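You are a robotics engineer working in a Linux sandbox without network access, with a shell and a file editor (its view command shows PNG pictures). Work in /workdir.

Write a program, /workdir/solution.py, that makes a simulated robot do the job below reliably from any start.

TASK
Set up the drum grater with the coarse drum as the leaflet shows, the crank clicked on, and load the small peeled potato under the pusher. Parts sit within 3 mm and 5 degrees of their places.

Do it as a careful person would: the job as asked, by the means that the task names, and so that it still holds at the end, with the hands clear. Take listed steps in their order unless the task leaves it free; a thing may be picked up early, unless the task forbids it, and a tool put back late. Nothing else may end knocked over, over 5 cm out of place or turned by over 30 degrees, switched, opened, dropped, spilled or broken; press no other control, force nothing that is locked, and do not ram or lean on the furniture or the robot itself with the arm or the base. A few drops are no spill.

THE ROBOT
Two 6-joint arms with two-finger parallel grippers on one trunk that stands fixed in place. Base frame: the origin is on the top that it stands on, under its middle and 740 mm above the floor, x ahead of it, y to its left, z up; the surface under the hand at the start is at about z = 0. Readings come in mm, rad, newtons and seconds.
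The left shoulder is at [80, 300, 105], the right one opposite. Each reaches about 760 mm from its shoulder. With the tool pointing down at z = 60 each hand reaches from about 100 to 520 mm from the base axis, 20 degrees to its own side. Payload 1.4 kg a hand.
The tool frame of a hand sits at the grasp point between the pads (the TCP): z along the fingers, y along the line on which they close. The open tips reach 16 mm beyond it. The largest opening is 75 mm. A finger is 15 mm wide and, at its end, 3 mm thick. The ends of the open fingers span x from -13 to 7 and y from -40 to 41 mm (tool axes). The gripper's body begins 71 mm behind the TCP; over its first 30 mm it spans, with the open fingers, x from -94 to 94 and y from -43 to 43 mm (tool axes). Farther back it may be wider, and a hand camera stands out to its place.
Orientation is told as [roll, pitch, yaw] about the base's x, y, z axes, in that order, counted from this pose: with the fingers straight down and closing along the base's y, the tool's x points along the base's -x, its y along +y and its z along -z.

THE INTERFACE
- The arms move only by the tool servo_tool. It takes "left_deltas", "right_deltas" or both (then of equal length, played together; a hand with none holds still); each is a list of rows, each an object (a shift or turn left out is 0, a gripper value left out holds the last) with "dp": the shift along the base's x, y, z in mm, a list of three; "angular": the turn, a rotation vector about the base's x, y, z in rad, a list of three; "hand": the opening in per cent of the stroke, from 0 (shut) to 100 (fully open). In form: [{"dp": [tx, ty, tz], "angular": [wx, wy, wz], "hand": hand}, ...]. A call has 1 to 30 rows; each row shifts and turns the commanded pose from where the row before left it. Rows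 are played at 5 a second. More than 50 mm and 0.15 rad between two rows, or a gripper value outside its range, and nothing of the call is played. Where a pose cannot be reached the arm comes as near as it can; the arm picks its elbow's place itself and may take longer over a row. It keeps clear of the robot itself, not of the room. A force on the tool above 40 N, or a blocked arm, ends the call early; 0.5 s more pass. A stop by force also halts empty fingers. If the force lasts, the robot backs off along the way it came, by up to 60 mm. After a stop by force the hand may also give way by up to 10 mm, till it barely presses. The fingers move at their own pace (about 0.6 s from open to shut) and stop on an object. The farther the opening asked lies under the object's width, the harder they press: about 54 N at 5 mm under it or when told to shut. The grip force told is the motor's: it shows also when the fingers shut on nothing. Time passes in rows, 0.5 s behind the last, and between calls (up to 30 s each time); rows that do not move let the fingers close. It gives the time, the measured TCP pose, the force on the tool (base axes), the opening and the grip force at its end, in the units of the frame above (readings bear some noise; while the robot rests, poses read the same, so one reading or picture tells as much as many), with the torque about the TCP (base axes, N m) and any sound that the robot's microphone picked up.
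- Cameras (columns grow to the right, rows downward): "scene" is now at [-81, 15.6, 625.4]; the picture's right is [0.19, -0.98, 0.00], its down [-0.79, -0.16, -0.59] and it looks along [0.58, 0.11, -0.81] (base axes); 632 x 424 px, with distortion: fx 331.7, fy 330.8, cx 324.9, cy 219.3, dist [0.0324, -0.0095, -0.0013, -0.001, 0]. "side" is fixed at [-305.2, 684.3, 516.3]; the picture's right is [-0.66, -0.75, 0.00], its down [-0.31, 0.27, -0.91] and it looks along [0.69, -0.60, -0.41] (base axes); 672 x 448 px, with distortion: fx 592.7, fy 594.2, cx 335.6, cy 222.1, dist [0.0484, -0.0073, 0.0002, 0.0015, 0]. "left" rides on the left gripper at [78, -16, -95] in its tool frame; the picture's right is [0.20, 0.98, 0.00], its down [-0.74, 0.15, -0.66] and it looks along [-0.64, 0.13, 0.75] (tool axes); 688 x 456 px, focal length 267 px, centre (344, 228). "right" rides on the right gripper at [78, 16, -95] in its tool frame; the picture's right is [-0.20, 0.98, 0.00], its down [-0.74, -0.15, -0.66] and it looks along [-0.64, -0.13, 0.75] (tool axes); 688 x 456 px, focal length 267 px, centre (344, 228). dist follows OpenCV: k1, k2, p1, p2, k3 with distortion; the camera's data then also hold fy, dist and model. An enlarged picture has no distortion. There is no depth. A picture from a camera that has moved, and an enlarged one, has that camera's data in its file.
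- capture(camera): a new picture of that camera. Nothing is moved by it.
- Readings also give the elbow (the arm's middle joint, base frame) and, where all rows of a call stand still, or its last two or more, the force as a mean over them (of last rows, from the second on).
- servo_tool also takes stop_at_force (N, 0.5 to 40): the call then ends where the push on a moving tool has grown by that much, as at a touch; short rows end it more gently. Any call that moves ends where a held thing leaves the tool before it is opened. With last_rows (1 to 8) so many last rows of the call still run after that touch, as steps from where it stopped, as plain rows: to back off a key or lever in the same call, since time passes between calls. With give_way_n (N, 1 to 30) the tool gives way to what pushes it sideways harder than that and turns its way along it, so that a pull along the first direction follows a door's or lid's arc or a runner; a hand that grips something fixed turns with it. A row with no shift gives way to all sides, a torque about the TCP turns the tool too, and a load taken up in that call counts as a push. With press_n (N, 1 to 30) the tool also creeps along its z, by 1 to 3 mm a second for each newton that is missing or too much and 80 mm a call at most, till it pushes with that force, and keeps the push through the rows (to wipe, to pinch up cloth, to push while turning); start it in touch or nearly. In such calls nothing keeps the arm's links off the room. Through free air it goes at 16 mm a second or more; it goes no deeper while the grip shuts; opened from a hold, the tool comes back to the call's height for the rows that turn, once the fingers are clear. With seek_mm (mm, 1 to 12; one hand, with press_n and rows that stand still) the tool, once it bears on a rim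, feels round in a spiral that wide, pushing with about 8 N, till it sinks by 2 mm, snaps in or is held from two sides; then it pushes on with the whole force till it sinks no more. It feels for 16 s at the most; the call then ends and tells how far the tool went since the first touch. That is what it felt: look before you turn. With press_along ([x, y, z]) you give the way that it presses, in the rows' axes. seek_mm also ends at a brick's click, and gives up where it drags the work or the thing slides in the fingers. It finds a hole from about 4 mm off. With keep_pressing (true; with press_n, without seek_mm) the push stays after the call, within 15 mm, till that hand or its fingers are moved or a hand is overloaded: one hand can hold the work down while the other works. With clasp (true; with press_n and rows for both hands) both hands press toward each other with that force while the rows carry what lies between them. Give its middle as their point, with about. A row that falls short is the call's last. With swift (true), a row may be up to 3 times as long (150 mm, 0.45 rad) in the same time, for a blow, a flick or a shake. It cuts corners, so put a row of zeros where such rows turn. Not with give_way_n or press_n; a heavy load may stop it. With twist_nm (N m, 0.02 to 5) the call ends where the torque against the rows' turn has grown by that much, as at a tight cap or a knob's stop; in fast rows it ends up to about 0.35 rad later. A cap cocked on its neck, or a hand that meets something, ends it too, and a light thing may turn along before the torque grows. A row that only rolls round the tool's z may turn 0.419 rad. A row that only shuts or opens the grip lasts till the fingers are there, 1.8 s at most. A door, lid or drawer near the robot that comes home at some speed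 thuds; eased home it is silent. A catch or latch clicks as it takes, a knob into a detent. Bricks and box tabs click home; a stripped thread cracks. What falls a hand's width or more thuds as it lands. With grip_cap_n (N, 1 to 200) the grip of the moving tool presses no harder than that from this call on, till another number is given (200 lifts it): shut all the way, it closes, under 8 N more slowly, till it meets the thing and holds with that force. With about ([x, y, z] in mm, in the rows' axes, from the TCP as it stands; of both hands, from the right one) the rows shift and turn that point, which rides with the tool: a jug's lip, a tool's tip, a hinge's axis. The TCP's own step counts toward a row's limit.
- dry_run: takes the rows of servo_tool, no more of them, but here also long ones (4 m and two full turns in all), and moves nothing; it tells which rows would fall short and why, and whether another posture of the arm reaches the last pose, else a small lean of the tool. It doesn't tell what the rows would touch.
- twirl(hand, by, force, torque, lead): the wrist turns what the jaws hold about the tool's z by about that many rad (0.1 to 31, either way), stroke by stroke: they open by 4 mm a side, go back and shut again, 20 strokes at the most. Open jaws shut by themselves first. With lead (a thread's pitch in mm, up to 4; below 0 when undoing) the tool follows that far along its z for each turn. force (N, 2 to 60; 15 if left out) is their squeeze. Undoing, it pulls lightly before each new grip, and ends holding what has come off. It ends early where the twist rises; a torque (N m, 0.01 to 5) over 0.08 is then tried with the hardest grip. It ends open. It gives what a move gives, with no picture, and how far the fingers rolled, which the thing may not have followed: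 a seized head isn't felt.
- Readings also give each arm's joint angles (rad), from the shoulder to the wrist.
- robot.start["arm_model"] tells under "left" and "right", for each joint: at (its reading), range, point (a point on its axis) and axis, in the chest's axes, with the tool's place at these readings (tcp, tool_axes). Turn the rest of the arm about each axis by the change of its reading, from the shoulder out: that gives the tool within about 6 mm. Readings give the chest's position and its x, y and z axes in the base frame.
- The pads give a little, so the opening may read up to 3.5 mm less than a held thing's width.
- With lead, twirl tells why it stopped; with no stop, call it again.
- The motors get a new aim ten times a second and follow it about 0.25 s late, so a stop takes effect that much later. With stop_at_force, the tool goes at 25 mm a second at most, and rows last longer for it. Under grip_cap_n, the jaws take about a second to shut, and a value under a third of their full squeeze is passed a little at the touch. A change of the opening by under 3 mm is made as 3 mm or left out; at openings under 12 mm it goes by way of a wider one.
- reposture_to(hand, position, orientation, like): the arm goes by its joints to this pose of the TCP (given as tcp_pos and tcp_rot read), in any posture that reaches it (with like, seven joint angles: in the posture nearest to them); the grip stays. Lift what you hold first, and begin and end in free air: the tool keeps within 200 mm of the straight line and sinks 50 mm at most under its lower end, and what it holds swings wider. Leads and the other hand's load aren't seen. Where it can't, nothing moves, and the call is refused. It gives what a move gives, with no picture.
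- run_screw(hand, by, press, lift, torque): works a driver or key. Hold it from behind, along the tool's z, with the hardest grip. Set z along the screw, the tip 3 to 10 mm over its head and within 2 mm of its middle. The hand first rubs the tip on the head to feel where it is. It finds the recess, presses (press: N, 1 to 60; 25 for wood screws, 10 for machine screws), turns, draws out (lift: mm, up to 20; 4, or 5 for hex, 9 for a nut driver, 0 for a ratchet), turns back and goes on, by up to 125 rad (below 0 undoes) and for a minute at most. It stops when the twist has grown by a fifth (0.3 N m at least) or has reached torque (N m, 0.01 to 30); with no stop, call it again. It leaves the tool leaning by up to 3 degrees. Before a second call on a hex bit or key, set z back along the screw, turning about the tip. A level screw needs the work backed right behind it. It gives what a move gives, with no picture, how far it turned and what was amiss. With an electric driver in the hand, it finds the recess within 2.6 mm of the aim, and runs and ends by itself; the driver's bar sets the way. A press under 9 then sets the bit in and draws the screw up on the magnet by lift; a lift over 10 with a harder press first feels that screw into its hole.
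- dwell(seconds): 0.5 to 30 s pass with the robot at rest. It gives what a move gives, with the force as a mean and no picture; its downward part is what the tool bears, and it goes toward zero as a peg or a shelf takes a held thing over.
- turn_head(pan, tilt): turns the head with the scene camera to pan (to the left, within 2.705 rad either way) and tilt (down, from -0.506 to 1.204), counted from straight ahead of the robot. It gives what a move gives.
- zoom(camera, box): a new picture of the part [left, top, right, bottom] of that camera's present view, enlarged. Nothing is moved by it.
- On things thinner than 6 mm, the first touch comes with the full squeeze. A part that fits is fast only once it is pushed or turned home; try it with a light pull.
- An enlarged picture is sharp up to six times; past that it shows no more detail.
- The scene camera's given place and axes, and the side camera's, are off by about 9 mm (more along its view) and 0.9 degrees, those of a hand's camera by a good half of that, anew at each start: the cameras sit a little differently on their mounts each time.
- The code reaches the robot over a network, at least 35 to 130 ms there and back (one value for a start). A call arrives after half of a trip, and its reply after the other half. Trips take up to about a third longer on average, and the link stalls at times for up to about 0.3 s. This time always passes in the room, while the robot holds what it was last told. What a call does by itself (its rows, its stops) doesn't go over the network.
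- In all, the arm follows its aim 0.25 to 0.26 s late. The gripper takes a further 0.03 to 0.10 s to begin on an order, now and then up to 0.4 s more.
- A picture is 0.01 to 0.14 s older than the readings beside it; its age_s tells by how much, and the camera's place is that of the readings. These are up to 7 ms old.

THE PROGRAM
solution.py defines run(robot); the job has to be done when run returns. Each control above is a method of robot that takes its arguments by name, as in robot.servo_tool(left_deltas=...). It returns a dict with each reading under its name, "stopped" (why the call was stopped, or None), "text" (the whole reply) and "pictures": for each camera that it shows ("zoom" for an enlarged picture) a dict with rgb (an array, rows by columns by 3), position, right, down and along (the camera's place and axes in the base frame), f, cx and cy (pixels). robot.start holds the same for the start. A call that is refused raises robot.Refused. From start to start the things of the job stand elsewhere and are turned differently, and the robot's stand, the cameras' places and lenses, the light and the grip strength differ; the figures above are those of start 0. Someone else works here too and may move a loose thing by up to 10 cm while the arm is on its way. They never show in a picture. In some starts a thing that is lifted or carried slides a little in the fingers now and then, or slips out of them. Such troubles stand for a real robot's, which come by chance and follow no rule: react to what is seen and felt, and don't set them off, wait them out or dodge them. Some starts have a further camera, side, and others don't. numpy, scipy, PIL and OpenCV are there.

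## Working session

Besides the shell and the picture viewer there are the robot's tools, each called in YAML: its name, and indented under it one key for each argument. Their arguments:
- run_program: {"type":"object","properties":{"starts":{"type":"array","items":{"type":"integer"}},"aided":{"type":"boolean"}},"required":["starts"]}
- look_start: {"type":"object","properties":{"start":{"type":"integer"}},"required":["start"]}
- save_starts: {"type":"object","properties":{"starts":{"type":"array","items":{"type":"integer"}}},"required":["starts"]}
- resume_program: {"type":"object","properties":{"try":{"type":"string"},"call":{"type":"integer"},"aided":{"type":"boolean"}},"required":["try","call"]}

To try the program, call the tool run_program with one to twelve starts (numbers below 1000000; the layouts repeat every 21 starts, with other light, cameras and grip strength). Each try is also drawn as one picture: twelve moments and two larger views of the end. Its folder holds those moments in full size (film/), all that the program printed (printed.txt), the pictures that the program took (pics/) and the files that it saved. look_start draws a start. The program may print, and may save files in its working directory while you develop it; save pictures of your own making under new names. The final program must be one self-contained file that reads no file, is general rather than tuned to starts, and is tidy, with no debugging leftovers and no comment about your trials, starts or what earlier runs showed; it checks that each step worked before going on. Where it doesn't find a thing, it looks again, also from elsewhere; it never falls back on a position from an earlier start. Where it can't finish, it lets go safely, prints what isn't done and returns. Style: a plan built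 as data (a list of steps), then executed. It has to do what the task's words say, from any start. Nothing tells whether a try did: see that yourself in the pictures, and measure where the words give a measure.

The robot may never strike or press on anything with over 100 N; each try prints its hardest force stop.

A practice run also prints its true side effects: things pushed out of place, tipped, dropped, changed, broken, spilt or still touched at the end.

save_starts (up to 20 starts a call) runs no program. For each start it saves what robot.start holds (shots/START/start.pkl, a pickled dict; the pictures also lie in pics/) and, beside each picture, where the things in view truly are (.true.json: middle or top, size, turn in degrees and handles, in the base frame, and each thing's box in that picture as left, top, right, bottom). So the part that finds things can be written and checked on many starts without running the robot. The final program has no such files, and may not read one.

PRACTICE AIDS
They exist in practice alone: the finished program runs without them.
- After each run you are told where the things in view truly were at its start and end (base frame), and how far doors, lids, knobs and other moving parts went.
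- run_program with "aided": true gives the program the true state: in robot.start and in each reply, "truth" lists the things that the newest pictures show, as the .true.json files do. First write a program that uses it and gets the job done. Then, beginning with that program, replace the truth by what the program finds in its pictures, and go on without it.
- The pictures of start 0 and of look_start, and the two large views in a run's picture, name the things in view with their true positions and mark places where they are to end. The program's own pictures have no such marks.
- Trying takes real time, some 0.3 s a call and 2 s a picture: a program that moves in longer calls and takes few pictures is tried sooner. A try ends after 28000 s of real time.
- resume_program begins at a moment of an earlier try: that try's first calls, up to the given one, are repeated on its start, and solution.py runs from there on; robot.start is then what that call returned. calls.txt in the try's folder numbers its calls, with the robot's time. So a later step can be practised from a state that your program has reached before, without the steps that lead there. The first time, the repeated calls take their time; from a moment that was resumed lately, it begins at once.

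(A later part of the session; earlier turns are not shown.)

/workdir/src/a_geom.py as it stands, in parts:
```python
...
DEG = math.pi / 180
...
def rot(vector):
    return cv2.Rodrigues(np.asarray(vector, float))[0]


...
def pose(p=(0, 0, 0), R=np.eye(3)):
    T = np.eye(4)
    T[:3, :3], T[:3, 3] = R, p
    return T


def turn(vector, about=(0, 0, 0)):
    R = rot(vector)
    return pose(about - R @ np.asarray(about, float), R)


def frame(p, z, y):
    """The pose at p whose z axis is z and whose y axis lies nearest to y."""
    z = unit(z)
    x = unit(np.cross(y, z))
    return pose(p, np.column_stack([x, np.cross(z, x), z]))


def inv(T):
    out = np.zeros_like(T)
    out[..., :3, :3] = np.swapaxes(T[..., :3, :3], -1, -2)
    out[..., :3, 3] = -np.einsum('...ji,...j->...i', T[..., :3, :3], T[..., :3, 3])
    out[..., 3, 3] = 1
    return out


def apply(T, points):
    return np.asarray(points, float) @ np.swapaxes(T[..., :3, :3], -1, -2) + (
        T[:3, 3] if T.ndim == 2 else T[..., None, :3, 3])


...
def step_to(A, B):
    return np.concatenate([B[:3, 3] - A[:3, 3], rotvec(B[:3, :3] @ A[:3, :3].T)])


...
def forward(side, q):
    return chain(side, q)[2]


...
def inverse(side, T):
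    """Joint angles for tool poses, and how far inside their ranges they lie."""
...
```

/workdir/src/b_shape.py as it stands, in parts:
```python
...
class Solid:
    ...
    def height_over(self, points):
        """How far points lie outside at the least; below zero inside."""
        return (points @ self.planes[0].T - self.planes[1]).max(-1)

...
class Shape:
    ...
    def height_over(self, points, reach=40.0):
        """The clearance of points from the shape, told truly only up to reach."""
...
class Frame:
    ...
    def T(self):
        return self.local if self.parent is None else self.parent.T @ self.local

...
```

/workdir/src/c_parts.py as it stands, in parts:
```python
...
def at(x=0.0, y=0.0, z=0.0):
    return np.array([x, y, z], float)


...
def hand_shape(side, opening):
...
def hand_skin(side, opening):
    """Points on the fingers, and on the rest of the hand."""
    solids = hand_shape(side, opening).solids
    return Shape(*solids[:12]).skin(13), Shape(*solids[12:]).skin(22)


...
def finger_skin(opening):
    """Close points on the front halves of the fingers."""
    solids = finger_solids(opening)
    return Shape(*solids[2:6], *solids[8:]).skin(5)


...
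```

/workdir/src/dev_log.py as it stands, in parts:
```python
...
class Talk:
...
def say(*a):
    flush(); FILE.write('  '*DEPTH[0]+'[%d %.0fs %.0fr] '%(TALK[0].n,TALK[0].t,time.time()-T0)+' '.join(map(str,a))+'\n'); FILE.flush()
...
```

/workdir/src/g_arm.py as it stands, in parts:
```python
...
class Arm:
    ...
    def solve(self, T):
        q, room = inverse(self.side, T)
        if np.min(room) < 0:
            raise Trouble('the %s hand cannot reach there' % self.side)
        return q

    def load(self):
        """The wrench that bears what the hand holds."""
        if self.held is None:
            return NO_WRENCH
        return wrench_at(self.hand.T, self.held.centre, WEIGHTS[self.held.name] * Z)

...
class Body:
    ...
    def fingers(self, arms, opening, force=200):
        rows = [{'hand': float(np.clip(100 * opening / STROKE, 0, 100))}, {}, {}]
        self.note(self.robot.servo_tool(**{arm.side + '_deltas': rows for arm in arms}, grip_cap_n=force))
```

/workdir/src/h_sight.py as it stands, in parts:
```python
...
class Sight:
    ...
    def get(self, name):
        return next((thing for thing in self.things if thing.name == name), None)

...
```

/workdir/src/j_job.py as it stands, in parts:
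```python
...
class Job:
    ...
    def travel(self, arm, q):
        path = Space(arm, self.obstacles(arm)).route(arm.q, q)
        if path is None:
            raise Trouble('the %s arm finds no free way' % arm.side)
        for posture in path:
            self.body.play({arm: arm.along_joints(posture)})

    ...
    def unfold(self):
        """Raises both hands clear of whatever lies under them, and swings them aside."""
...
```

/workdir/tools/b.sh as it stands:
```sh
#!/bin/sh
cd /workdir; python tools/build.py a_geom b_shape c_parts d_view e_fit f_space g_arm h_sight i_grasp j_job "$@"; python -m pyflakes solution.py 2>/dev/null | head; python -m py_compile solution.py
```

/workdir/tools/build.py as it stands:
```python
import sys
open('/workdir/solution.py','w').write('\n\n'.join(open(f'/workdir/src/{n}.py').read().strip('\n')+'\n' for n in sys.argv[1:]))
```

```bash
cd /workdir; sed -n 250,480p src/j_job.py; cat src/k_plan.py src/dev_run.py src/dev_log.py
```

```text
            raise Trouble('the %s lies askew in the fingers' % thing.name)
        end = inv(parent.T) @ ends[cost.argmin()]

        def hand_at(distance):
            return parent.T @ shifted(end, (seat.short - distance) * seat.way) @ inv(thing.local)

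        def lead():
            return apply(thing.local, seat.lead)

        self.travel(arm, arm.solve(hand_at(seat.clear + STAND_OFF)))
        self.exits[arm] = [arm.hand.T]
        if not backer and seat.play < 2:
            self.watch(arm, hand_at(seat.short))
        self.check_hold(arm, parent)
        across, over = np.eye(3)[seat.way == 0], 0 if seat.short else 5
        entry = seat.touch - seat.short + over
        for peck in PECKS:
            aside, way = parent.T[:3, :3] @ (peck @ across), parent.T[:3, :3] @ seat.way
            for distance in (5, 5, 5) if any(peck) else (10, 5, 5, 5):
                self.body.settle(arm, shifted(hand_at(seat.touch + distance), aside), lead(), way)
                self.see([thing, parent], arm)
                T = shifted(hand_at(seat.touch + distance), aside)
                off = np.linalg.norm(np.cross(apply(T, lead()) - apply(arm.hand.T, lead()), way))
                LOG.append('off %.1f %.1f' % (off, gap(T, arm.hand.T)[1] / DEG))  # DEV
                if distance < 10 and off < 1.0 and gap(T, arm.hand.T)[1] < 1.5 * DEG:
                    break
            left = self.body.advance(arm, shifted(hand_at(seat.short - over), aside), way, lead(),
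                                     lambda d: seat.nudge if d > entry - 5 or d < over - 1 and not backer else seat.push,
                                     lambda d: 1.0 if d > entry - 4 else 0.3, backer) - over
            LOG.append('left %.1f' % left)  # DEV
            if left < max(4, 0.5 * (seat.touch - seat.short)):
                return left
            self.body.relax(arm)
            self.body.line(arm, shifted(arm.hand.T, (left + seat.short - seat.touch - 8) * way), 4)
            self.check_hold(arm, parent)
        raise Trouble('the %s does not go in' % thing.name)

    def approach(self, thing, ways, poses, travel, sides=SIDE):
        """The best arm and way of those given to take hold of a seated part; the part is turned to suit it."""
        costs = {side: prospects(self.arms[side], thing.name, ways(side), poses, travel,
                                 self.obstacles(self.arms[side], thing)) for side in sides}
        side = min(sides, key=lambda s: costs[s].min())
        if not np.isfinite(costs[side].min()):
            raise Trouble('no hand gets at the %s' % thing.name)
        start, k = np.unravel_index(costs[side].argmin(), costs[side].shape)
        thing.attach(thing.parent, poses[start])
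        return self.arms[side], ways(side)[k]

    def bear_on(self, thing, sides=SIDE):
        """Brings the fingertips of a hand just before the place where a part is pushed home; gives the arm."""
        way = thing.parent.T[:3, :3] @ SEATS[thing.name].way
        arm, grip = self.approach(thing, functools.partial(pushes, thing.name), variants(thing.name, thing.T),
                                  max(0, miss(thing)[0]) * way, sides)
        self.reach(arm, thing, grip._replace(local=shifted(grip.local, -6 * way @ thing.T[:3, :3])))
        self.exits[arm].insert(0, arm.hand.T)
        return arm

    def push(self, arm, thing, force, backer=None):
        """Pushes a part along its way with the fingertips till it goes no farther."""
        way, short = thing.parent.T[:3, :3] @ SEATS[thing.name].way, max(0, miss(thing)[0])
        lead = apply(inv(arm.hand.T), apply(thing.T, self.grips[arm].point) - 6 * way)
        spare = 4 + 0.35 * force
        left = self.body.advance(arm, shifted(arm.hand.T, (6 + short + spare) * way), way, lead,
                                 lambda d: force, lambda d: 0.7, backer)
        thing.local = shifted(thing.local, np.clip(short + spare - left, 0, short) * SEATS[thing.name].way)
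        reseat(thing, 0.7, 2.5)

    def brace_drum(self):
        """Bears on the drum's rim, so that the drum stays in while the crank is pushed on; gives the arm."""
        backer = self.bear_on(self.sight['drum'], ['left'])
        self.push(backer, self.sight['drum'], 2)
        return backer

    # The steps

    def base_way(self, base):
        """Poses through which the base can slide and turn to stand well for the work."""
        others = [t for t in self.sight.things + self.sight.plates + [TRUNK] if base not in t.lineage()]
        here, yaw = base.T[:3, 3], yaw_of(base.T)
        rim = base.shape.solids[0].corners[:24] * (1, 1, 0)
        rim = np.concatenate([np.linspace(rim, np.roll(rim, 1, 0), 7).reshape(-1, 3)[::2] + h * Z for h in (5, 30)])

        def room(poses):
            points = apply(np.array(poses), rim).reshape(-1, 3)
            return np.min([t.shape.height_over(apply(inv(t.T), points)) for t in others], 0).reshape(len(poses), -1).min(1)

        def leg(a, b, yaw_a, yaw_b):
            count = int(max(np.linalg.norm(b - a) / 9, abs(yaw_b - yaw_a) / (9 * DEG))) + 1
            return [pose(a + t * (b - a), rot((yaw_a + t * (yaw_b - yaw_a)) * Z)) for t in np.arange(1, count + 1) / count]

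        grid = here + np.array([at(x, y) for x in range(-120, 121, 8) for y in range(-104, 105, 8)])
        free = room([pose(spot, rot(BASE_YAW * Z)) for spot in grid])
        cost = (np.abs(grid[:, 0] - np.clip(grid[:, 0], *BASE_REACH)) + 3 * np.maximum(0, 22 - free)
                + 0.15 * np.linalg.norm(grid - here, axis=1) + np.where(free > 6, 0, 1e3))
        there, swing = grid[cost.argmin()], wrap(BASE_YAW - yaw)
        if abs(swing) < 12 * DEG and np.linalg.norm(there - here) < 28:
            return []
        best, least = None, room([base.T])[0] - 1
        for pivot in grid[np.argsort(np.linalg.norm(grid - here, axis=1) + np.linalg.norm(grid - there, axis=1))][:400:3]:
            for end in (yaw + swing, yaw + swing - math.copysign(2 * math.pi, swing))[:1 + (abs(swing) > 2.4)]:
                turning = leg(pivot, pivot, yaw, end)
                way = leg(here, pivot, yaw, yaw) + turning + leg(pivot, there, end, end)
                worth = min(room(turning).min(), 16) - 0.12 * len(way)
                if (best is None or worth > best[0]) and room(way).min() > min(least, 5):
                    best = worth, way
        if best is None:
            raise Trouble('there is no room to turn the base')
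        return best[1]

    def set_base(self, name):
        """Slides the base round by its post, most of its weight taken off."""
        base = self.sight[name]
        for _ in range(5):
            way, choices = self.base_way(base), []
            if not way:
                return
            for side, arm in self.arms.items():
                ways = [g for g in grips('base', side) if g.local[2, 2] < -0.75]
                cost = prospects(arm, 'base', ways, np.array([base.T] + way), at(), self.obstacles(arm, base))
                for grip, along in zip(ways, cost.T):
                    count = int(np.cumprod(np.isfinite(along)).sum())
                    choices.append((count - 0.5 * along[:count].max(initial=0), count, side, grip))
            _, count, side, grip = max(choices, key=lambda choice: choice[0])
            if count < 2:
                raise Trouble('no hand can take the base by its post')
            arm = self.arms[side]
            self.reach(arm, base, grip, 2.5)
            self.close_on(arm, base, grip, 200)
            held = inv(base.T) @ arm.hand.T
            lift = wrench_at(arm.hand.T, apply(base.T, at(35)), 7 * Z)
            try:
                self.body.drag(arm, [T @ held for T in way[:count - 1] + way[count - 2:count - 1]],
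                               lift * (1, 1, 1, 0, 0, 0), [0, 1, 5], np.array([12, 12, 1200]))
            finally:
                T = arm.hand.T @ inv(held)
                base.local = pose(T[:3, 3] * (1, 1, 0), rot(yaw_of(T) * Z))
                loosen(base, level_slack(4, 4))
            self.let_go(arm)
            self.see([base], arm)
            self.park(arm)
        raise Trouble('the base does not come round')

    def fit(self, name):
        """Puts a part on its seat."""
        arm = self.fetch(name)
        thing, seat = arm.held, SEATS[name]
        self.insert(arm)
        self.let_go(arm, self.sight[seat.on])
        if seat.way[2]:
            thing.local = shifted(thing.local, miss(thing)[0] * seat.way)
        if name != 'potato':
            reseat(thing, 0.5, 2.5)
            self.see([thing, thing.parent], arm)

    def push_home(self, name):
        thing = self.sight[name]
        arm = self.bear_on(thing)
        self.push(arm, thing, SEATS[name].push)
        self.body.relax(arm)
        self.leave(arm)
        self.see([thing, thing.parent], arm)

    def slide_on_crank(self, name):
        """Pushes the crank on by its knob, against the other hand."""
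        arm = self.fetch(name)
        crank, backer, clicks = arm.held, self.brace_drum(), self.body.clicks
        self.insert(arm, backer)
        self.is_clicked = self.body.clicks > clicks
        self.body.relax(arm, backer)
        self.let_go(arm, self.sight['housing'])
        self.sight.forget(crank)

    def click_crank(self, name):
        """Pushes the crank's hub with the fingertips, against the other hand, till it clicks or will go no farther."""
        backer, crank, clicks = self.brace_drum(), self.sight[name], self.body.clicks
        arm = self.bear_on(crank, ['right'])
        self.push(arm, crank, SEATS[name].push + 4, backer)
        self.body.relax(arm, backer)
        self.leave(arm)
        self.see([crank, crank.parent], arm)
        self.is_clicked = self.body.clicks > clicks or miss(crank)[0] < 1.2

    def hang_crank(self, name):
        """Takes the knob lightly and brings it right under the shaft."""
        crank = self.sight[name]

        def home():
            return crank.parent.T @ shifted(SEATS[name].local, -miss(crank)[0] * SEATS[name].way)

        def ways(side):
            return [grip for grip in grips(name, side) if abs(grip.local[1, 1]) > 0.45]

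        arm, grip = self.approach(crank, ways, crank.T[None], apply(home(), KNOB) - apply(crank.T, KNOB))
        self.reach(arm, crank, grip)
        self.close_on(arm, crank, grip, 6)
        for _ in range(3):
            self.see([crank, crank.parent], arm)
            LOG.append('knob off %.1f' % miss(crank)[1])  # DEV
            if miss(crank)[1] < 1.2:
                break
            self.body.settle(arm, shifted(arm.hand.T, apply(home(), KNOB) - apply(crank.T, KNOB)))
            crank.attach(crank.parent, home())
            loosen(crank, slack(0, (3, 0, 0)))
        self.let_go(arm)
        self.see([crank, crank.parent], arm)

    # What has been reached

    def base_stands(self, name):
        base = self.sight.get(name)
        return bool(base) and (any(thing.parent is base for thing in self.sight.things) or not self.base_way(base))

    def is_on(self, name):
        thing = self.sight.get(name)
        return bool(thing) and on_seat(thing)

    def is_home(self, name):
        return self.is_on(name) and miss(self.sight[name])[0] < (4 if name == 'pusher' else 2)

    def is_in_line(self, name):
        return self.is_on(name) and miss(self.sight[name])[1] < (2.8 if name == 'crank' else 2.3)

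    def has_clicked(self, name):
        return self.is_clicked
# ----------------------------------------------------------------------------
# The plan
# ----------------------------------------------------------------------------

# What a step is to do, how, with which part, how that is told, how often it is tried,
# and whether the later steps can go on without it.
Step = collections.namedtuple('Step', 'aim skill part is_done tries can_wait')
PLAN = [
    Step('turn the base to face the hands', Job.set_base, 'base', Job.base_stands, 4, True),
    Step('set the bowl on the base', Job.fit, 'bowl', Job.is_on, 6, False),
    Step('centre the bowl in its ring', Job.fit, 'bowl', Job.is_in_line, 2, True),
    Step('set the housing on the post', Job.fit, 'housing', Job.is_on, 6, False),
    Step('press the housing down', Job.push_home, 'housing', Job.is_home, 2, True),
    Step('start the pin in its hole', Job.fit, 'pin', Job.is_on, 6, False),
    Step('push the pin home', Job.push_home, 'pin', Job.is_home, 4, True),
    Step('slide the coarse drum in', Job.fit, 'drum', Job.is_on, 6, False),
    Step('push the drum home', Job.push_home, 'drum', Job.is_home, 4, True),
    Step('push the crank on the shaft', Job.slide_on_crank, 'crank', Job.is_on, 6, False),
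    Step('click the crank home', Job.click_crank, 'crank', Job.has_clicked, 3, True),
    Step('hang the crank straight down', Job.hang_crank, 'crank', Job.is_in_line, 3, True),
    Step('load the potato', Job.fit, 'potato', Job.is_on, 6, False),
    Step('set the pusher in the hopper', Job.fit, 'pusher', Job.is_on, 6, False),
    Step('ease the pusher down on the potato', Job.push_home, 'pusher', Job.is_home, 1, True),
]


def run(robot):
    job, tries = Job(robot), collections.Counter()
    succeeds(job.unfold)
    while any(succeeds(job.take_stock) for _ in range(4)):
        open_steps = [step for step in PLAN if not step.is_done(job, step.part)]
        step = next((s for s in open_steps if tries[s] < s.tries or not s.can_wait), None)
        if step is None or tries[step] == step.tries:
            break
        tries[step] += 1
        if succeeds(step.skill, job, step.part):
            for arm in job.arms.values():
                arm.shy = 0.0
    for step in PLAN:
        if not step.is_done(job, step.part):
            print('Not done: %s.' % step.aim)
_run=run
def run(robot):
    TALK[0]=robot=Talk(robot)
    try: _run(robot)
    except Exception:
        say(traceback.format_exc()); print(traceback.format_exc()[-600:])
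    import resource; say('end','MB',resource.getrusage(0).ru_maxrss//1024,'cpu',round(time.process_time()))
import time, traceback, pickle
class Talk:
    def __init__(s,robot): s.r=robot; s.start=robot.start; s.Refused=robot.Refused; s.n=0; s.truth={t['name']:t for t in robot.start.get('truth',[])}; s.t=0
    def __getattr__(s,name):
        def f(**k):
            r=getattr(s.r,name)(**k); s.n+=1; s.t=r.get('time_s',s.t)
            odd=[l for l in r['text'].split('\n') if l and not l.startswith(('time_s','left_','right_','chest','head pan','truth')) and 'joints allow' not in l]
            if odd and name not in('capture','zoom'): LOG.append('<<%d %s>>'%(s.n,' | '.join(odd)[:300]))
            for t in r.get('truth',[]): s.truth[t['name']]=t
            return r
        return f
FILE=open('log.txt','w'); T0=time.time(); TALK=[None]; DEPTH=[0]; COUNT=[0]; LAST=[None]
def flush():
    if LOG: FILE.write('  '*DEPTH[0]+'. '+' '.join(map(str,LOG))+'\n'); LOG.clear(); FILE.flush()
def say(*a):
    flush(); FILE.write('  '*DEPTH[0]+'[%d %.0fs %.0fr] '%(TALK[0].n,TALK[0].t,time.time()-T0)+' '.join(map(str,a))+'\n'); FILE.flush()
def brief(x):
    if isinstance(x,Arm): return x.side
    if isinstance(x,Frame): return x.name
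    if isinstance(x,Grip): return 'grip(%s w%d back%d)'%(np.round(x.point),x.width,x.back)
    if isinstance(x,(str,int,float)): return str(x)
    return ''
def traced(cls,name):
    f=getattr(cls,name)
    def g(self,*a,**k):
        say(name,*map(brief,a)); DEPTH[0]+=1
        try: return f(self,*a,**k)
        except Trouble as e:
            if not hasattr(e,'told'): say('TROUBLE',e)
            e.told=1; raise
        except Exception as e:
            if not hasattr(e,'told'): say('CRASH',traceback.format_exc())
            e.told=1; raise
        finally: flush(); DEPTH[0]-=1
    setattr(cls,name,g)
for n in 'take_stock pick put_down put_back insert bear_on push set_base fit push_home let_go slide_on_crank click_crank hang_crank'.split():
    if hasattr(Job,n): traced(Job,n)
def draw(view,things,scenery,tag):
    im=np.clip(view.rgb,0,255).astype(np.uint8)[...,::-1].copy()
    for t,ok in things:
        for p in Trace(view,t,scenery,260).pixels: cv2.circle(im,tuple(np.rint(p*16).astype(int).tolist()),10,(255,0,255) if ok else (0,255,255),-1,cv2.LINE_AA,4)
    cv2.imwrite('v%03d_%s.jpg'%(COUNT[0],tag),im,[cv2.IMWRITE_JPEG_QUALITY,88])
_match=match
def match(slacks,scenery,views,things,around):
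    frames=list(slacks[0])
    allf=list(dict.fromkeys([g for f in [*frames,*scenery] for g in f.lineage()])); ix=allf.index
    def sh(f):
        if f.shape is None: return None
        if isinstance(f.shape,Balls): return ('balls',f.shape.centres,f.shape.radii)
        if f.name.endswith('hand'): return ('hand',f.name.split()[0],round(2*np.abs(f.shape.solids[5].corners[:,1]).min()))
        return ('shape',[k for k,v in SHAPES.items() if v is f.shape][0])
    pickle.dump(dict(frames=[(f.name,f.local,f.slack,ix(f.parent) if f.parent else None,sh(f)) for f in allf],free=[{ix(f):S for f,S in c.items()} for c in slacks],scenery=list(map(ix,scenery)),
        things=list(map(ix,things)),around=list(map(ix,around)),truth=dict(TALK[0].truth),
        views=[(ix(v.camera),v.f,v.middle+0.5,v.white,cv2.imencode('.jpg',v.rgb,[cv2.IMWRITE_JPEG_QUALITY,97,cv2.IMWRITE_JPEG_SAMPLING_FACTOR,cv2.IMWRITE_JPEG_SAMPLING_FACTOR_444])[1]) for v in views]),open('look%03d.pkl'%COUNT[0],'wb'))
    r=_match(slacks,scenery,views,things,around); LAST[0]=r[0]; return r
def dump(self):
    pickle.dump(dict(call=TALK[0].n,things=[(t.name,t.T,t.parent and t.parent.name) for t in self.things],arms={a.side:(a.q,a.opening,a.camera.T,a.offset) for a in self.arms},head=self.head.T,head_slack=self.head.slack,cradles={k:v.T for k,v in self.cradles.items()}),open('state%03d.pkl'%COUNT[0],'wb'))
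_look=Sight.look
def look(self,things,cameras,around=(),wide=False):
    COUNT[0]+=1; before={f:f.T for f in [*things,*cameras]}
    views=[]; cu=self.close_up
    def close_up(c,t):
        v=cu(c,t)
        if v: views.append(v)
        return v
    self.close_up=close_up
    err=None
    try: fit=_look(self,things,cameras,around,wide)
    except Trouble as e: err=e; fit=LAST[0]
    finally: del self.close_up
    out=[]
    for v in views:
        draw(v,[(t,(v,t) in fit.pairs) for t in [*things,*around]],self.scenery(),v.camera.name)
        out.append(v.camera.name[0]+':'+','.join('%s%d'%(t.name[:3],100*s) for (w,t),s in fit.support.items() if w is v))
    c=cameras[-1]
    moved=['%s %.1f/%.1f'%(t.name[:3],np.linalg.norm(apply(inv(before[c])@before[t],t.shape.centre)-apply(inv(c.T)@t.T,t.shape.centre)),gap(inv(before[c])@before[t],inv(c.T)@t.T)[1]/DEG) for t in things[:2]]
    say('look',COUNT[0],*out,'|',*moved)
    dump(self)
    if err: raise err
    return fit
Sight.look=look
_survey=Sight.survey
def survey(self):
    r=_survey(self); COUNT[0]+=1; draw(self.view,[(t,1) for t in self.things],self.scenery(),'survey'); dump(self)
    say('survey',COUNT[0],'missing',r,*['%s%s'%(t.name[:3],('<%.1f %.1f>'%miss(t)) if on_seat(t) else str(np.round(t.centre).astype(int).tolist()).replace(' ','')) for t in self.things if t.name not in FLAT[:2]])
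    return r
Sight.survey=survey
def restore(job,path):
    st=pickle.load(open(path,'rb')); S=job.sight
    S.view=S.panorama(); S.head.local=st['head']; S.head.slack=st.get('head_slack',slack(1.5,0.15))
    S.things=[Frame(n,T,SHAPES[n]) for n,T,p in st['things']]
    for t,(n,T,p) in zip(S.things,st['things']):
        if p: t.attach(S[p],T)
        loosen(t,level_slack(1,0.5) if n in FLAT else slack(1,1))
    for n,T in st.get('cradles',{}).items(): S.cradles[n]=Frame('cradle',T,CRADLES[n])
    job.__dict__.update(st.get('job',{}))
```

```bash
cd /workdir; ls shots view | head -80 | tr '\n' ' '; cat tools/t8.py tools/t10.py tools/lib.py tools/mont.py; ls runs/024_start8 | head -30 | tr '\n' ' '
```

```text
shots: 0 1 10 11 12 13 14 15 16 17 18 19 2 20 21 22 23 24 25 26 27 28 29 30 31 32 33 34 35 36 37 38 39 4 5 6 8 9  view: a.png b.png m.png o1.txt o2.txt s_start0.png s_start1.png s_start10.png s_start11.png s_start12.png s_start15.png s_start16.png s_start17.png s_start2.png s_start24.png s_start28.png s_start4.png s_start5.png s_start6.png s_start8.png s_start9.png self.pkl things_0.pkl things_1.pkl things_10.pkl things_11.pkl things_12.pkl things_15.pkl things_16.pkl things_17.pkl things_2.pkl things_24.pkl things_28.pkl things_4.pkl things_5.pkl things_6.pkl things_8.pkl things_9.pkl from lib import *
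import pickle
use(globals(),'a_geom','b_shape','c_parts','d_view','e_fit','f_space','g_arm','h_sight','i_grasp')
def world(n):
    th=[Frame(k,T,SHAPES[k]) for k,T in pickle.load(open('/workdir/view/things_%s.pkl'%n,'rb'))]
    fixed=[TRUNK]+[Frame(s+' plate',pose(column(s)*[1,1,0]),SHAPES['plate']) for s in SIDE]
    return th,fixed
def describe(side,H):
    q,room=inverse(side,H)
    return 'z%s x%s room %.2f'%(np.round(H[:3,2],1),np.round(H[:3,0],1),room)
A=collections.namedtuple('A','side shy'); ARMS=[A(s,0) for s in SIDE]
def cradles(th):
    return [Frame('cradle',pose(t.T[:3,3]*(1,1,0),rot(yaw_of(t.T)*Z)),CRADLES[t.name]) for t in th if t.name in CRADLES]
if __name__=='__main__':
  for n,bx in itertools.product(sys.argv[1].split(','),map(float,sys.argv[2:])):
    th,fixed=world(n); get=lambda k:[t for t in th if t.name==k][0]
    fixed+=cradles(th)
    y=np.mean([t.T[1,3] for t in th if t.name=='board'])
    get('base').local=pose((bx,y,0),rot(-Z*math.pi/2)); short=[]
    for name,seat in SEATS.items():
        if not any(t.name==name for t in th): continue
        thing=get(name); P=get(seat.on).T; t0=time.time(); line=''
        for leg in range(4):
            obs={s:[t for t in th if t is not thing]+fixed for s in ARMS}
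            try: arm,g,start,rest=choose(thing,P,obs,lambda:[at(*thing.centre[:2],np.round(apply(thing.T,thing.shape.corners)[:,2].min(),-1)),at(120,150),at(120,-150)])
            except Trouble as e: line+=str(e); short.append(name+' NONE'); break
            side=arm.side; short.append(('%s '%name[:3] if leg==0 else '>')+side[0]+('%.1f'%(LOG[-1][1]+LOG[-1][2]) if rest is None else '%.1f'%LOG[-1][1]))
            line+=' %s %s w%d %s cost %s'%(side,np.round(g.point),g.width,describe(side,start@g.local),np.round(LOG[-1],1))
            if rest is None:
                ends,extra,back=goals(name,P); c=prospects(arm,name,[g],ends,back,obs[arm])[:,0]+extra
                line+='\n        -> '+describe(side,ends[c.argmin()]@g.local)+' extra %.1f'%extra[c.argmin()]; break
            thing.local=rest; line+='\n        rest at %s'%np.round(thing.centre)
        thing.local=P@seat.local
        if os.environ.get('V'): print('  ',name,line,'%.1fs'%(time.time()-t0))
    print(n,bx,round(y),' '.join(short),flush=True)
  import resource; print('peak MB',resource.getrusage(0).ru_maxrss//1024,'cpu',round(time.process_time()))
from t8 import *
n=sys.argv[1]; name=sys.argv[2]
th,fixed=world(n); get=lambda k:[t for t in th if t.name==k][0]
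fixed+=cradles(th)
y=np.mean([t.T[1,3] for t in th if t.name=='board'])
get('base').local=pose((float(sys.argv[3]),y,0),rot(-Z*math.pi/2))
for k,seat in SEATS.items():
    if k==name: break
    get(k).local=get(seat.on).T@seat.local
thing=get(name); P=get(SEATS[name].on).T
print([(t.name,np.round(t.centre)) for t in th]); print(np.round(thing.T,2))
obs=[t for t in th if t is not thing]+fixed
for arm in ARMS:
    ways=grips(name,arm.side); starts=variants(name,thing.T); ends,extra,back=goals(name,P)
    f=prospects(arm,name,ways,starts,LIFT*Z,obs); l=(prospects(arm,name,ways,ends,back,obs)+extra[:,None])
    print(arm.side,len(ways),'first ok',np.isfinite(f.min(0)).sum(),'last ok',np.isfinite(l.min(0)).sum())
    for k,w in enumerate(ways):
        if np.isfinite(f[:,k].min()) or np.isfinite(l[:,k].min()):
            print('  ',np.round(w.point),'z',np.round(w.local[:3,2],2),'x',np.round(w.local[:3,0],1),'first %.1f last %.1f'%(f[:,k].min(),l[:,k].min()))
import sys,os,time
sys.path.insert(0,'/workdir/tools')
def source(*mods):
    return '\n\n'.join(open(f'/workdir/src/{n}.py').read() for n in mods)
def use(g,*mods):
    for n in mods: exec(compile(open(f'/workdir/src/{n}.py').read(),f'/workdir/src/{n}.py','exec'),g)
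SURVEYS=['013_start%d'%k for k in (0,1,2,24,4,5,6,28,8,9,10,11)]+['014_start%d'%k for k in (12,15,16,17)]
import sys, cv2, numpy as np
def mont(files, out, cols=3, scale=1.0, labels=None):
    ims=[cv2.imread(f) if isinstance(f,str) else f for f in files]
    h=max(i.shape[0] for i in ims); w=max(i.shape[1] for i in ims)
    rows=(len(ims)+cols-1)//cols
    M=np.zeros((rows*h,cols*w,3),np.uint8)
    for k,i in enumerate(ims):
        r,c=divmod(k,cols); i=i.copy()
        lab = labels[k] if labels else (files[k][-28:] if isinstance(files[k],str) else str(k))
        cv2.putText(i,lab,(4,16),cv2.FONT_HERSHEY_SIMPLEX,0.5,(0,255,255),1,cv2.LINE_AA)
        M[r*h:r*h+i.shape[0],c*w:c*w+i.shape[1]]=i
    if scale!=1: M=cv2.resize(M,None,fx=scale,fy=scale,interpolation=cv2.INTER_AREA if scale<1 else cv2.INTER_CUBIC)
    cv2.imwrite(out,M)
if __name__=='__main__':
    mont(sys.argv[4:],sys.argv[1],int(sys.argv[2]),float(sys.argv[3]))
calls.txt film film.png log.txt look002.pkl look003.pkl look004.pkl look005.pkl look006.pkl look007.pkl look008.pkl look009.pkl look010.pkl pics printed.txt solution.py state001.pkl state002.pkl state003.pkl state004.pkl state005.pkl state006.pkl state007.pkl state008.pkl state009.pkl state010.pkl state011.pkl state012.pkl state013.pkl state014.pkl 
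```

```bash
cd /workdir; python tools/mont.py view/m.png 3 1.0 shots/{0,2,4,1,24,5,6,8,12}/pics/*scene.png 2>&1 | tail -1; ls shots/0/pics; python - <<'E'
import pickle,numpy as np,math
for n in (0,2,4,9,10,11,17,1,24,5,6,28,8,12,15,16):
    th=pickle.load(open(f'view/things_{n}.pkl','rb'))
    print(n,' '.join('%s(%d,%d,%d|%d%s)'%(k[:3],*T[:3,3],math.degrees(math.atan2(T[1,0],T[0,0])),'' if T[2,2]>0.9 else ' L') for k,T in th if k not in('board','leaflet','fine drum')))
E
```

```text
000_left.json
000_left.png
000_left.true.json
000_right.json
000_right.png
000_right.true.json
000_scene.json
000_scene.png
000_scene.true.json
000_side.json
000_side.png
000_side.true.json
0 bas(289,38,0|9) dru(302,270,40|-89) pus(399,-300,7|-82) pot(189,335,21|89) cra(285,-250,21|-82 L) pin(246,-159,20|8) hou(432,-147,10|-127) bow(409,348,7|-1)
2 bas(215,24,0|21) dru(202,270,41|-90) pus(344,-381,0|130) pot(197,345,31|101) cra(178,-259,20|-90 L) pin(150,-163,22|-1) hou(343,-183,8|-56) bow(307,347,9|2)
4 bas(367,35,0|-24) dru(286,266,41|-89) pus(415,-314,9|-61) pot(278,340,30|-91) cra(280,-248,21|-88 L) pin(252,-154,17|1) hou(419,-160,9|36) bow(392,345,8|1)
9 bas(337,54,0|166) dru(302,270,40|-89) pus(452,-277,10|-123) pot(295,343,31|-90) cra(278,-253,21|-89 L) pin(251,-159,18|1) hou(429,-149,10|-89) bow(409,348,8|7)
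10 bas(367,23,0|175) dru(301,270,41|-89) pus(449,-321,8|58) pot(218,275,21|-177) cra(273,-249,19|-90 L) pin(247,-153,19|0) hou(425,-148,10|-90) bow(408,348,8|1)
11 bas(334,36,0|14) dru(302,270,40|-89) pus(394,-323,10|-9) pot(223,283,21|-89) cra(273,-245,22|-92 L) pin(251,-150,18|-1) hou(442,-196,10|-132) bow(408,347,8|5)
17 bas(244,33,0|-100) dru(302,270,41|-90) pus(441,-379,-1|18) pot(258,343,31|-86) cra(288,-261,21|-88 L) pin(260,-166,18|1) hou(437,-155,10|-88) bow(407,347,9|0)
1 bas(211,-135,0|-20) dru(252,121,40|-88) pus(354,-474,9|61) pot(173,69,21|-179) cra(220,-405,18|-91 L) pin(195,-307,19|-1) hou(376,-328,8|-78) bow(358,197,8|-1)
24 bas(236,-126,0|-90) dru(252,113,39|-91) pus(397,-460,10|170) pot(233,171,31|4) cra(228,-396,19|-89 L) pin(198,-298,22|1) hou(389,-321,8|-65) bow(358,185,9|-3)
5 bas(254,-127,0|-95) dru(253,120,39|-89) pot(199,165,31|-178) cra(228,-410,19|-90 L) pin(200,-313,21|0) hou(339,-342,9|136) bow(358,197,7|-1)
6 bas(280,-124,0|-87) dru(252,121,40|-88) pus(387,-473,10|-16) pot(163,200,21|-82) cra(222,-426,19|-91 L) pin(194,-327,22|0) hou(436,-292,33|14 L) bow(359,197,8|0)
28 bas(278,-137,0|-84) dru(241,116,39|-92) pus(355,-463,9|11) pot(192,193,31|-98) cra(240,-425,19|-90 L) pin(211,-327,22|0) hou(372,-310,10|91) bow(349,188,8|5)
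8 bas(250,-137,0|-86) dru(254,112,39|-89) pus(397,-530,2|-168) pot(170,209,21|-173) cra(219,-413,19|-91 L) pin(193,-314,23|0) hou(384,-199,42|-163 L) bow(361,185,8|-2)
12 bas(256,-137,0|-91) dru(255,111,40|-86) pus(344,-524,1|-70) pot(224,163,31|-83) cra(225,-414,19|-90 L) pin(200,-317,19|-1) hou(378,-198,42|168 L) bow(355,194,8|-3)
15 bas(241,-130,0|-77) dru(254,118,39|-88) pus(409,-529,0|-170) pot(140,76,21|86) cra(230,-407,19|-90 L) pin(205,-312,18|1) hou(372,-206,42|4 L) bow(356,196,9|-3)
16 bas(268,-128,0|-89) dru(234,118,40|-90) pus(404,-281,8|-173) pot(221,182,30|-171) cra(228,-411,19|-89 L) pin(202,-315,17|0) hou(389,-186,0|-63) bow(340,194,8|6)
```

View /workdir/view/m.png

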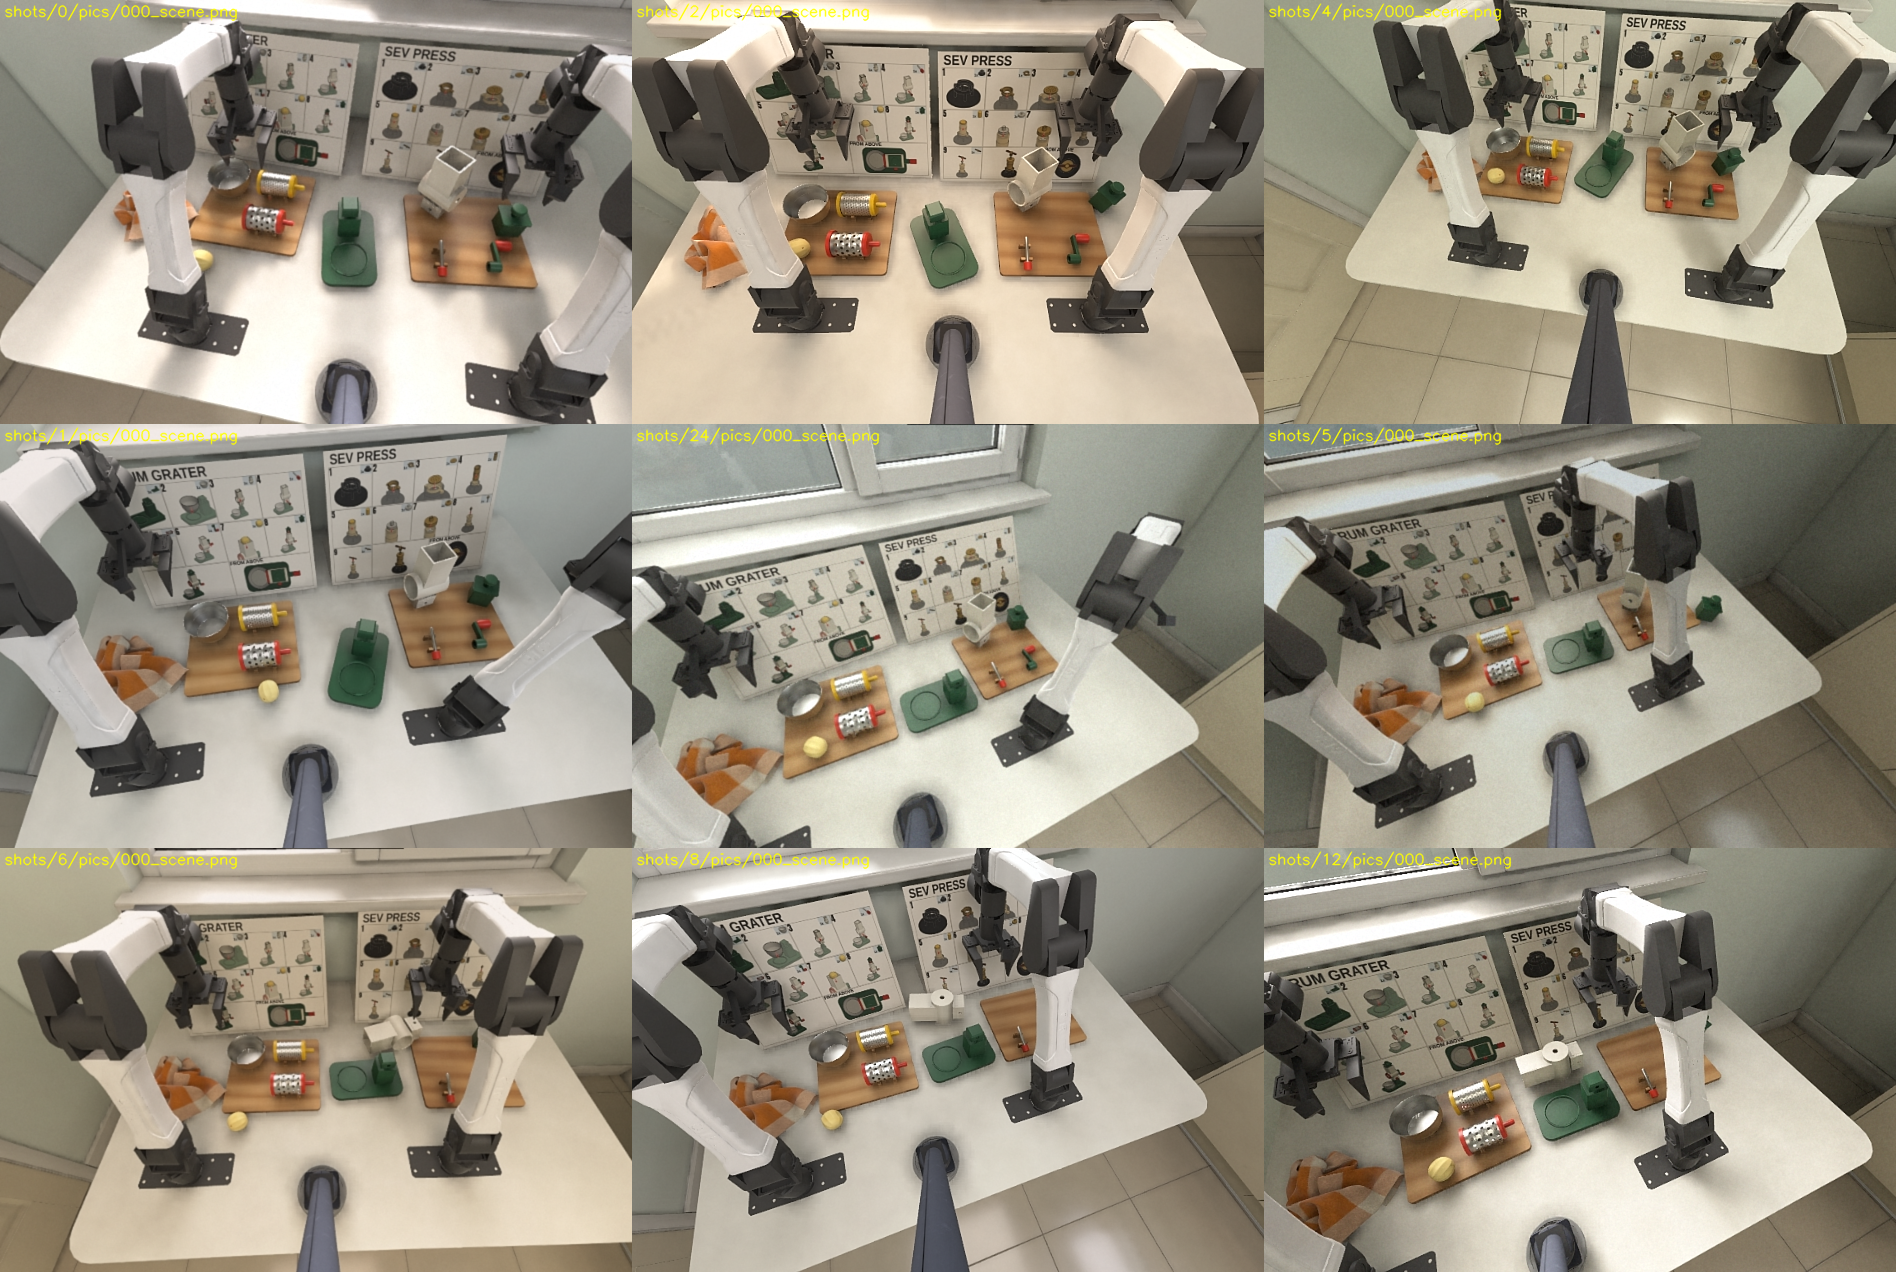

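```bash
cd /workdir; grep -n "push_home pin" runs/024_start1/log.txt | head; awk '/push_home pin/{f=1} f' runs/024_start1/log.txt | cut -c1-420 | head -30; python - <<'E'
import json,glob
for n in (13,14,18,19,20):
    d=json.load(open(f'shots/{n}/pics/000_scene.true.json'))
    d=d if isinstance(d,list) else d.get('things',d)
    print(n,[(t['name'][:12],[round(x) for x in (t.get('middle') or t.get('top'))]) for t in d][:12])
E
```

```text
126:[463 662s 712r] push_home pin
[463 662s 712r] push_home pin
  [463 662s 712r] bear_on pin
    [473 708s 747r] look 53 s:bas59,hou68,bow66,pin55 r:bas7,bow5,pin3 | pin 0.8/0.8
    [473 708s 747r] TROUBLE the right hand cannot reach there
[473 708s 747r] take_stock
  . <<482 stops so far: 1 | stopped in row 14 (right hand): the arm was blocked; the commanded pose is now the measured one>>
  [482 745s 768r] TROUBLE a move ended early: stopped in row 14 (right hand): the arm was blocked; the commanded pose is now the measured one
[482 745s 768r] take_stock
  . <<483 right hand out of reach, approached as far as the arm can: row 4 (row 4: joint 2, 4, 5, 6 at its end (1 is at the shoulder); short by 3.0 mm and 0.105 rad) | stops so far: 1>>
  [483 747s 770r] TROUBLE a move ended early: right hand out of reach, approached as far as the arm can: row 4 (row 4: joint 2, 4, 5, 6 at its end (1 is at the shoulder); short by 3.0 mm and 0.105 rad)
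[483 747s 770r] take_stock
  . <<484 right hand out of reach, approached as far as the arm can: row 1 (row 1: joint 2, 4, 5, 6 at its end (1 is at the shoulder); short by 3.0 mm and 0.14 rad) | stops so far: 1>>
  [484 748s 771r] TROUBLE a move ended early: right hand out of reach, approached as far as the arm can: row 1 (row 1: joint 2, 4, 5, 6 at its end (1 is at the shoulder); short by 3.0 mm and 0.14 rad)
[484 748s 771r] take_stock
  . <<485 right hand out of reach, approached as far as the arm can: row 1 (row 1: joint 2, 4, 5, 6 at its end (1 is at the shoulder); short by 4.0 mm and 0.14 rad) | stops so far: 1>>
  [485 749s 772r] TROUBLE a move ended early: right hand out of reach, approached as far as the arm can: row 1 (row 1: joint 2, 4, 5, 6 at its end (1 is at the shoulder); short by 4.0 mm and 0.14 rad)
[485 749s 772r] end MB 953 cpu 189Traceback (most recent call last):
  File "<stdin>", line 5, in <module>
TypeError: 'NoneType' object is not iterable
```

```bash
cd /workdir; sed -n 460,490p runs/024_start1/calls.txt | cut -c1-330; python - <<'E'
import json,glob,pickle,numpy as np
d=json.load(open(f'shots/13/pics/000_scene.true.json'))
print(str(d)[:600])
for k in (52,53):
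    st=pickle.load(open(f'runs/024_start1/state0{k}.pkl','rb')); print(k,{s:np.round(v[0],2) for s,v in st['arms'].items()},[(n,np.round(T[:3,3])) for n,T,p in st['things'] if n in('pin','base','housing')])
E
```

```text
460 662.2 s zoom
461 662.3 s zoom
462 662.4 s zoom
463 662.5 s zoom
464 666.7 s servo_tool
465 677.3 s servo_tool
466 683.9 s servo_tool
467 686.0 s servo_tool
468 692.6 s servo_tool
469 699.2 s servo_tool
470 705.9 s servo_tool
471 707.6 s servo_tool
472 707.6 s zoom
473 707.7 s zoom
474 710.6 s servo_tool
475 711.8 s servo_tool
476 713.2 s servo_tool
477 717.4 s servo_tool
478 723.9 s servo_tool
479 729.1 s servo_tool
480 735.7 s servo_tool
481 741.3 s servo_tool
482 744.8 s servo_tool
483 746.6 s servo_tool
484 747.6 s servo_tool
485 748.7 s servo_tool
{'time_s': 0.0, 'things': [{'name': 'drum grater base', 'centre': [374.0, 30.0, 52.0], 'size': [190.0, 116.0, 104.0], 'yaw': -19.0, 'tilt': 0, 'foot_top_z': [0.0, 104.0], 'box': [309, 198, 362, 262]}, {'name': 'small steel bowl', 'centre': [406.0, 346.0, 35.0], 'size': [100.0, 100.0, 48.0], 'yaw': -90.0, 'tilt': 0, 'foot_top_z': [10.0, 59.0], 'box': [221, 197, 255, 227]}, {'name': 'grater housing', 'centre': [401.0, -176.0, 88.0], 'size': [82.0, 62.0, 156.0], 'yaw': -37.0, 'tilt': 0, 'foot_top_z': [10.0, 166.0], 'box': [389, 186, 430, 240]}, {'name': 'locking pin', 'centre': [282.0, -166.0, 31
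52 {'left': array([ 1.65, -0.09,  1.56,  1.3 ,  0.  , -0.  ]), 'right': array([-1.66, -0.08,  1.53,  1.31,  0.01, -0.01])} [('base', array([ 246., -123.,   -0.])), ('housing', array([ 246., -168.,   80.])), ('pin', array([ 186., -168.,   92.]))]
53 {'left': array([ 1.65, -0.09,  1.56,  1.3 ,  0.01, -0.01]), 'right': array([-0.62, -0.88,  2.42,  2.43,  0.86,  1.07])} [('base', array([ 247., -124.,   -0.])), ('housing', array([ 246., -168.,   80.])), ('pin', array([ 186., -168.,   92.]))]
```

```bash
cd /workdir; cat > src/dev_e10.py <<'E'
def run(robot):
    TALK[0]=robot=Talk(robot)
    job=Job(robot); job.unfold()
    L,R=job.arms['left'],job.arms['right']
    job.body.fingers([L,R],30)
    rng=np.random.default_rng(0)
    HL=frame(at(300,20,300),(0.3,-0.85,-0.4),X); HR=frame(at(300,-120,300),(0.3,0.85,-0.4),X)
    for arm,H in((L,HL),(R,HR)):
        c=[(inverse(arm.side,H@turn(a*DEG*Z))[1],a) for a in (0,90,180,270)]
        job.travel(arm,arm.solve(H@turn(max(c)[1]*DEG*Z)))
    A=forward('left',L.aim); B=forward('right',R.aim)
    def gap2(T):
        p=np.concatenate(hand_skin('right',30)); p2=np.concatenate(hand_skin('left',30))
        f=finger_skin(30)
        return min(hand_shape('left',30).height_over(apply(inv(A)@T,np.vstack([p,f])),60).min(),hand_shape('right',30).height_over(apply(inv(T)@A,np.vstack([p2,f])),60).min())
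    n=0
    while n<24:
        Rr=rot(rng.normal(0,0.5,3))@B[:3,:3]; off=rng.normal(0,22,3)
        E=pose(A[:3,3]+off,Rr)@pose(20*Z); S=E@pose(-112*Z)
        if min(inverse('right',E)[1],inverse('right',S)[1])<0.15 or gap2(S)<50: continue
        n+=1
        st=step_to(B,S); rows=[{'dp':st[:3].tolist(),'angular':st[3:].tolist()}]+[{'dp':(4*Rr[:,2]).tolist()}]*28
        t=robot.r.dry_run(right_deltas=rows)['text']
        m=re.findall(r'rows? (\d+)',t)
        k=int(m[0]) if m else None
        T=S@pose(4*((k or 29)-1)*Z)
        say(n,k,'gap %.1f'%gap2(T),'tcp %.0f'%np.linalg.norm(T[:3,3]-A[:3,3]),'zz %.2f'%(T[:3,2]@A[:3,2]),'mingap %.1f'%min(gap2(S@pose(4*j*Z)) for j in range(29)),t[:200] if n<4 else '')
E
tools/b.sh dev_log dev_e10
```

```text
(no output)
```

run_program:
  starts: [1]

```text
start 1: the program ran to its end; ended at 37 s after 44 calls; force stops 0; side effects: none; picture: runs/025_start1/film.png
truly, at the start (base frame, mm): drum grater base middle [211.0, -136.0, 52.0], turned -21.0 degrees; small steel bowl middle [356.0, 196.0, 35.0], turned -90.0 degrees; grater housing middle [375.0, -325.0, 88.0], turned -78.0 degrees; locking pin middle [231.0, -310.0, 31.0], turned -88.0 degrees; coarse grating drum middle [253.0, 66.0, 41.0], turned 90.0 degrees; small peeled potato middle [173.0, 69.0, 23.0], turned -172.0 degrees; potato pusher middle [354.0, -474.0, 47.0], turned -118.0 degrees; grater crank middle [244.0, -433.0, 21.0], turned -2.0 degrees; orange napkin middle [274.0, 369.0, 17.0], its own corners [[375.0, 437.0, 1.0], [328.0, 362.0, 1.0], [208.0, 280.0, 1.0], [163.0, 383.0, 1.0]], 28% lying open; drum grater leaflet middle [549.0, 140.0, 133.0], turned -89.0 degrees; drum board middle [308.0, 124.0, 12.0],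 turned -90.0 degrees; fine grating drum middle [358.0, 66.0, 41.0], turned 90.0 degrees; housing board middle [300.0, -376.0, 13.0], turned -92.0 degrees
truly, at the end (base frame, mm): drum grater base middle [211.0, -136.0, 52.0], turned -21.0 degrees; small steel bowl middle [356.0, 196.0, 35.0], turned -90.0 degrees; grater housing middle [375.0, -325.0, 88.0], turned -78.0 degrees; locking pin middle [231.0, -310.0, 31.0], turned -88.0 degrees; coarse grating drum middle [253.0, 66.0, 41.0], turned 90.0 degrees; small peeled potato middle [173.0, 69.0, 23.0], turned -172.0 degrees; potato pusher middle [354.0, -474.0, 47.0], turned -118.0 degrees; grater crank middle [244.0, -433.0, 21.0], turned -2.0 degrees; fine grating drum middle [358.0, 66.0, 41.0], turned 90.0 degrees; drum board middle [308.0, 124.0, 12.0], turned -90.0 degrees; drum grater leaflet middle [549.0, 140.0, 133.0], turned -89.0 degrees; sev press leaflet middle [557.0, -323.0, 133.0], turned -90.0 degrees; housing board middle [300.0, -376.0, 13.0], turned -92.0 degrees; orange napkin middle [274.0, 369.0, 17.0], its own corners [[375.0, 437.0, 1.0], [328.0, 362.0, 1.0], [208.0, 280.0, 1.0], [163.0, 383.0, 1.0]], 28% lying open
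```

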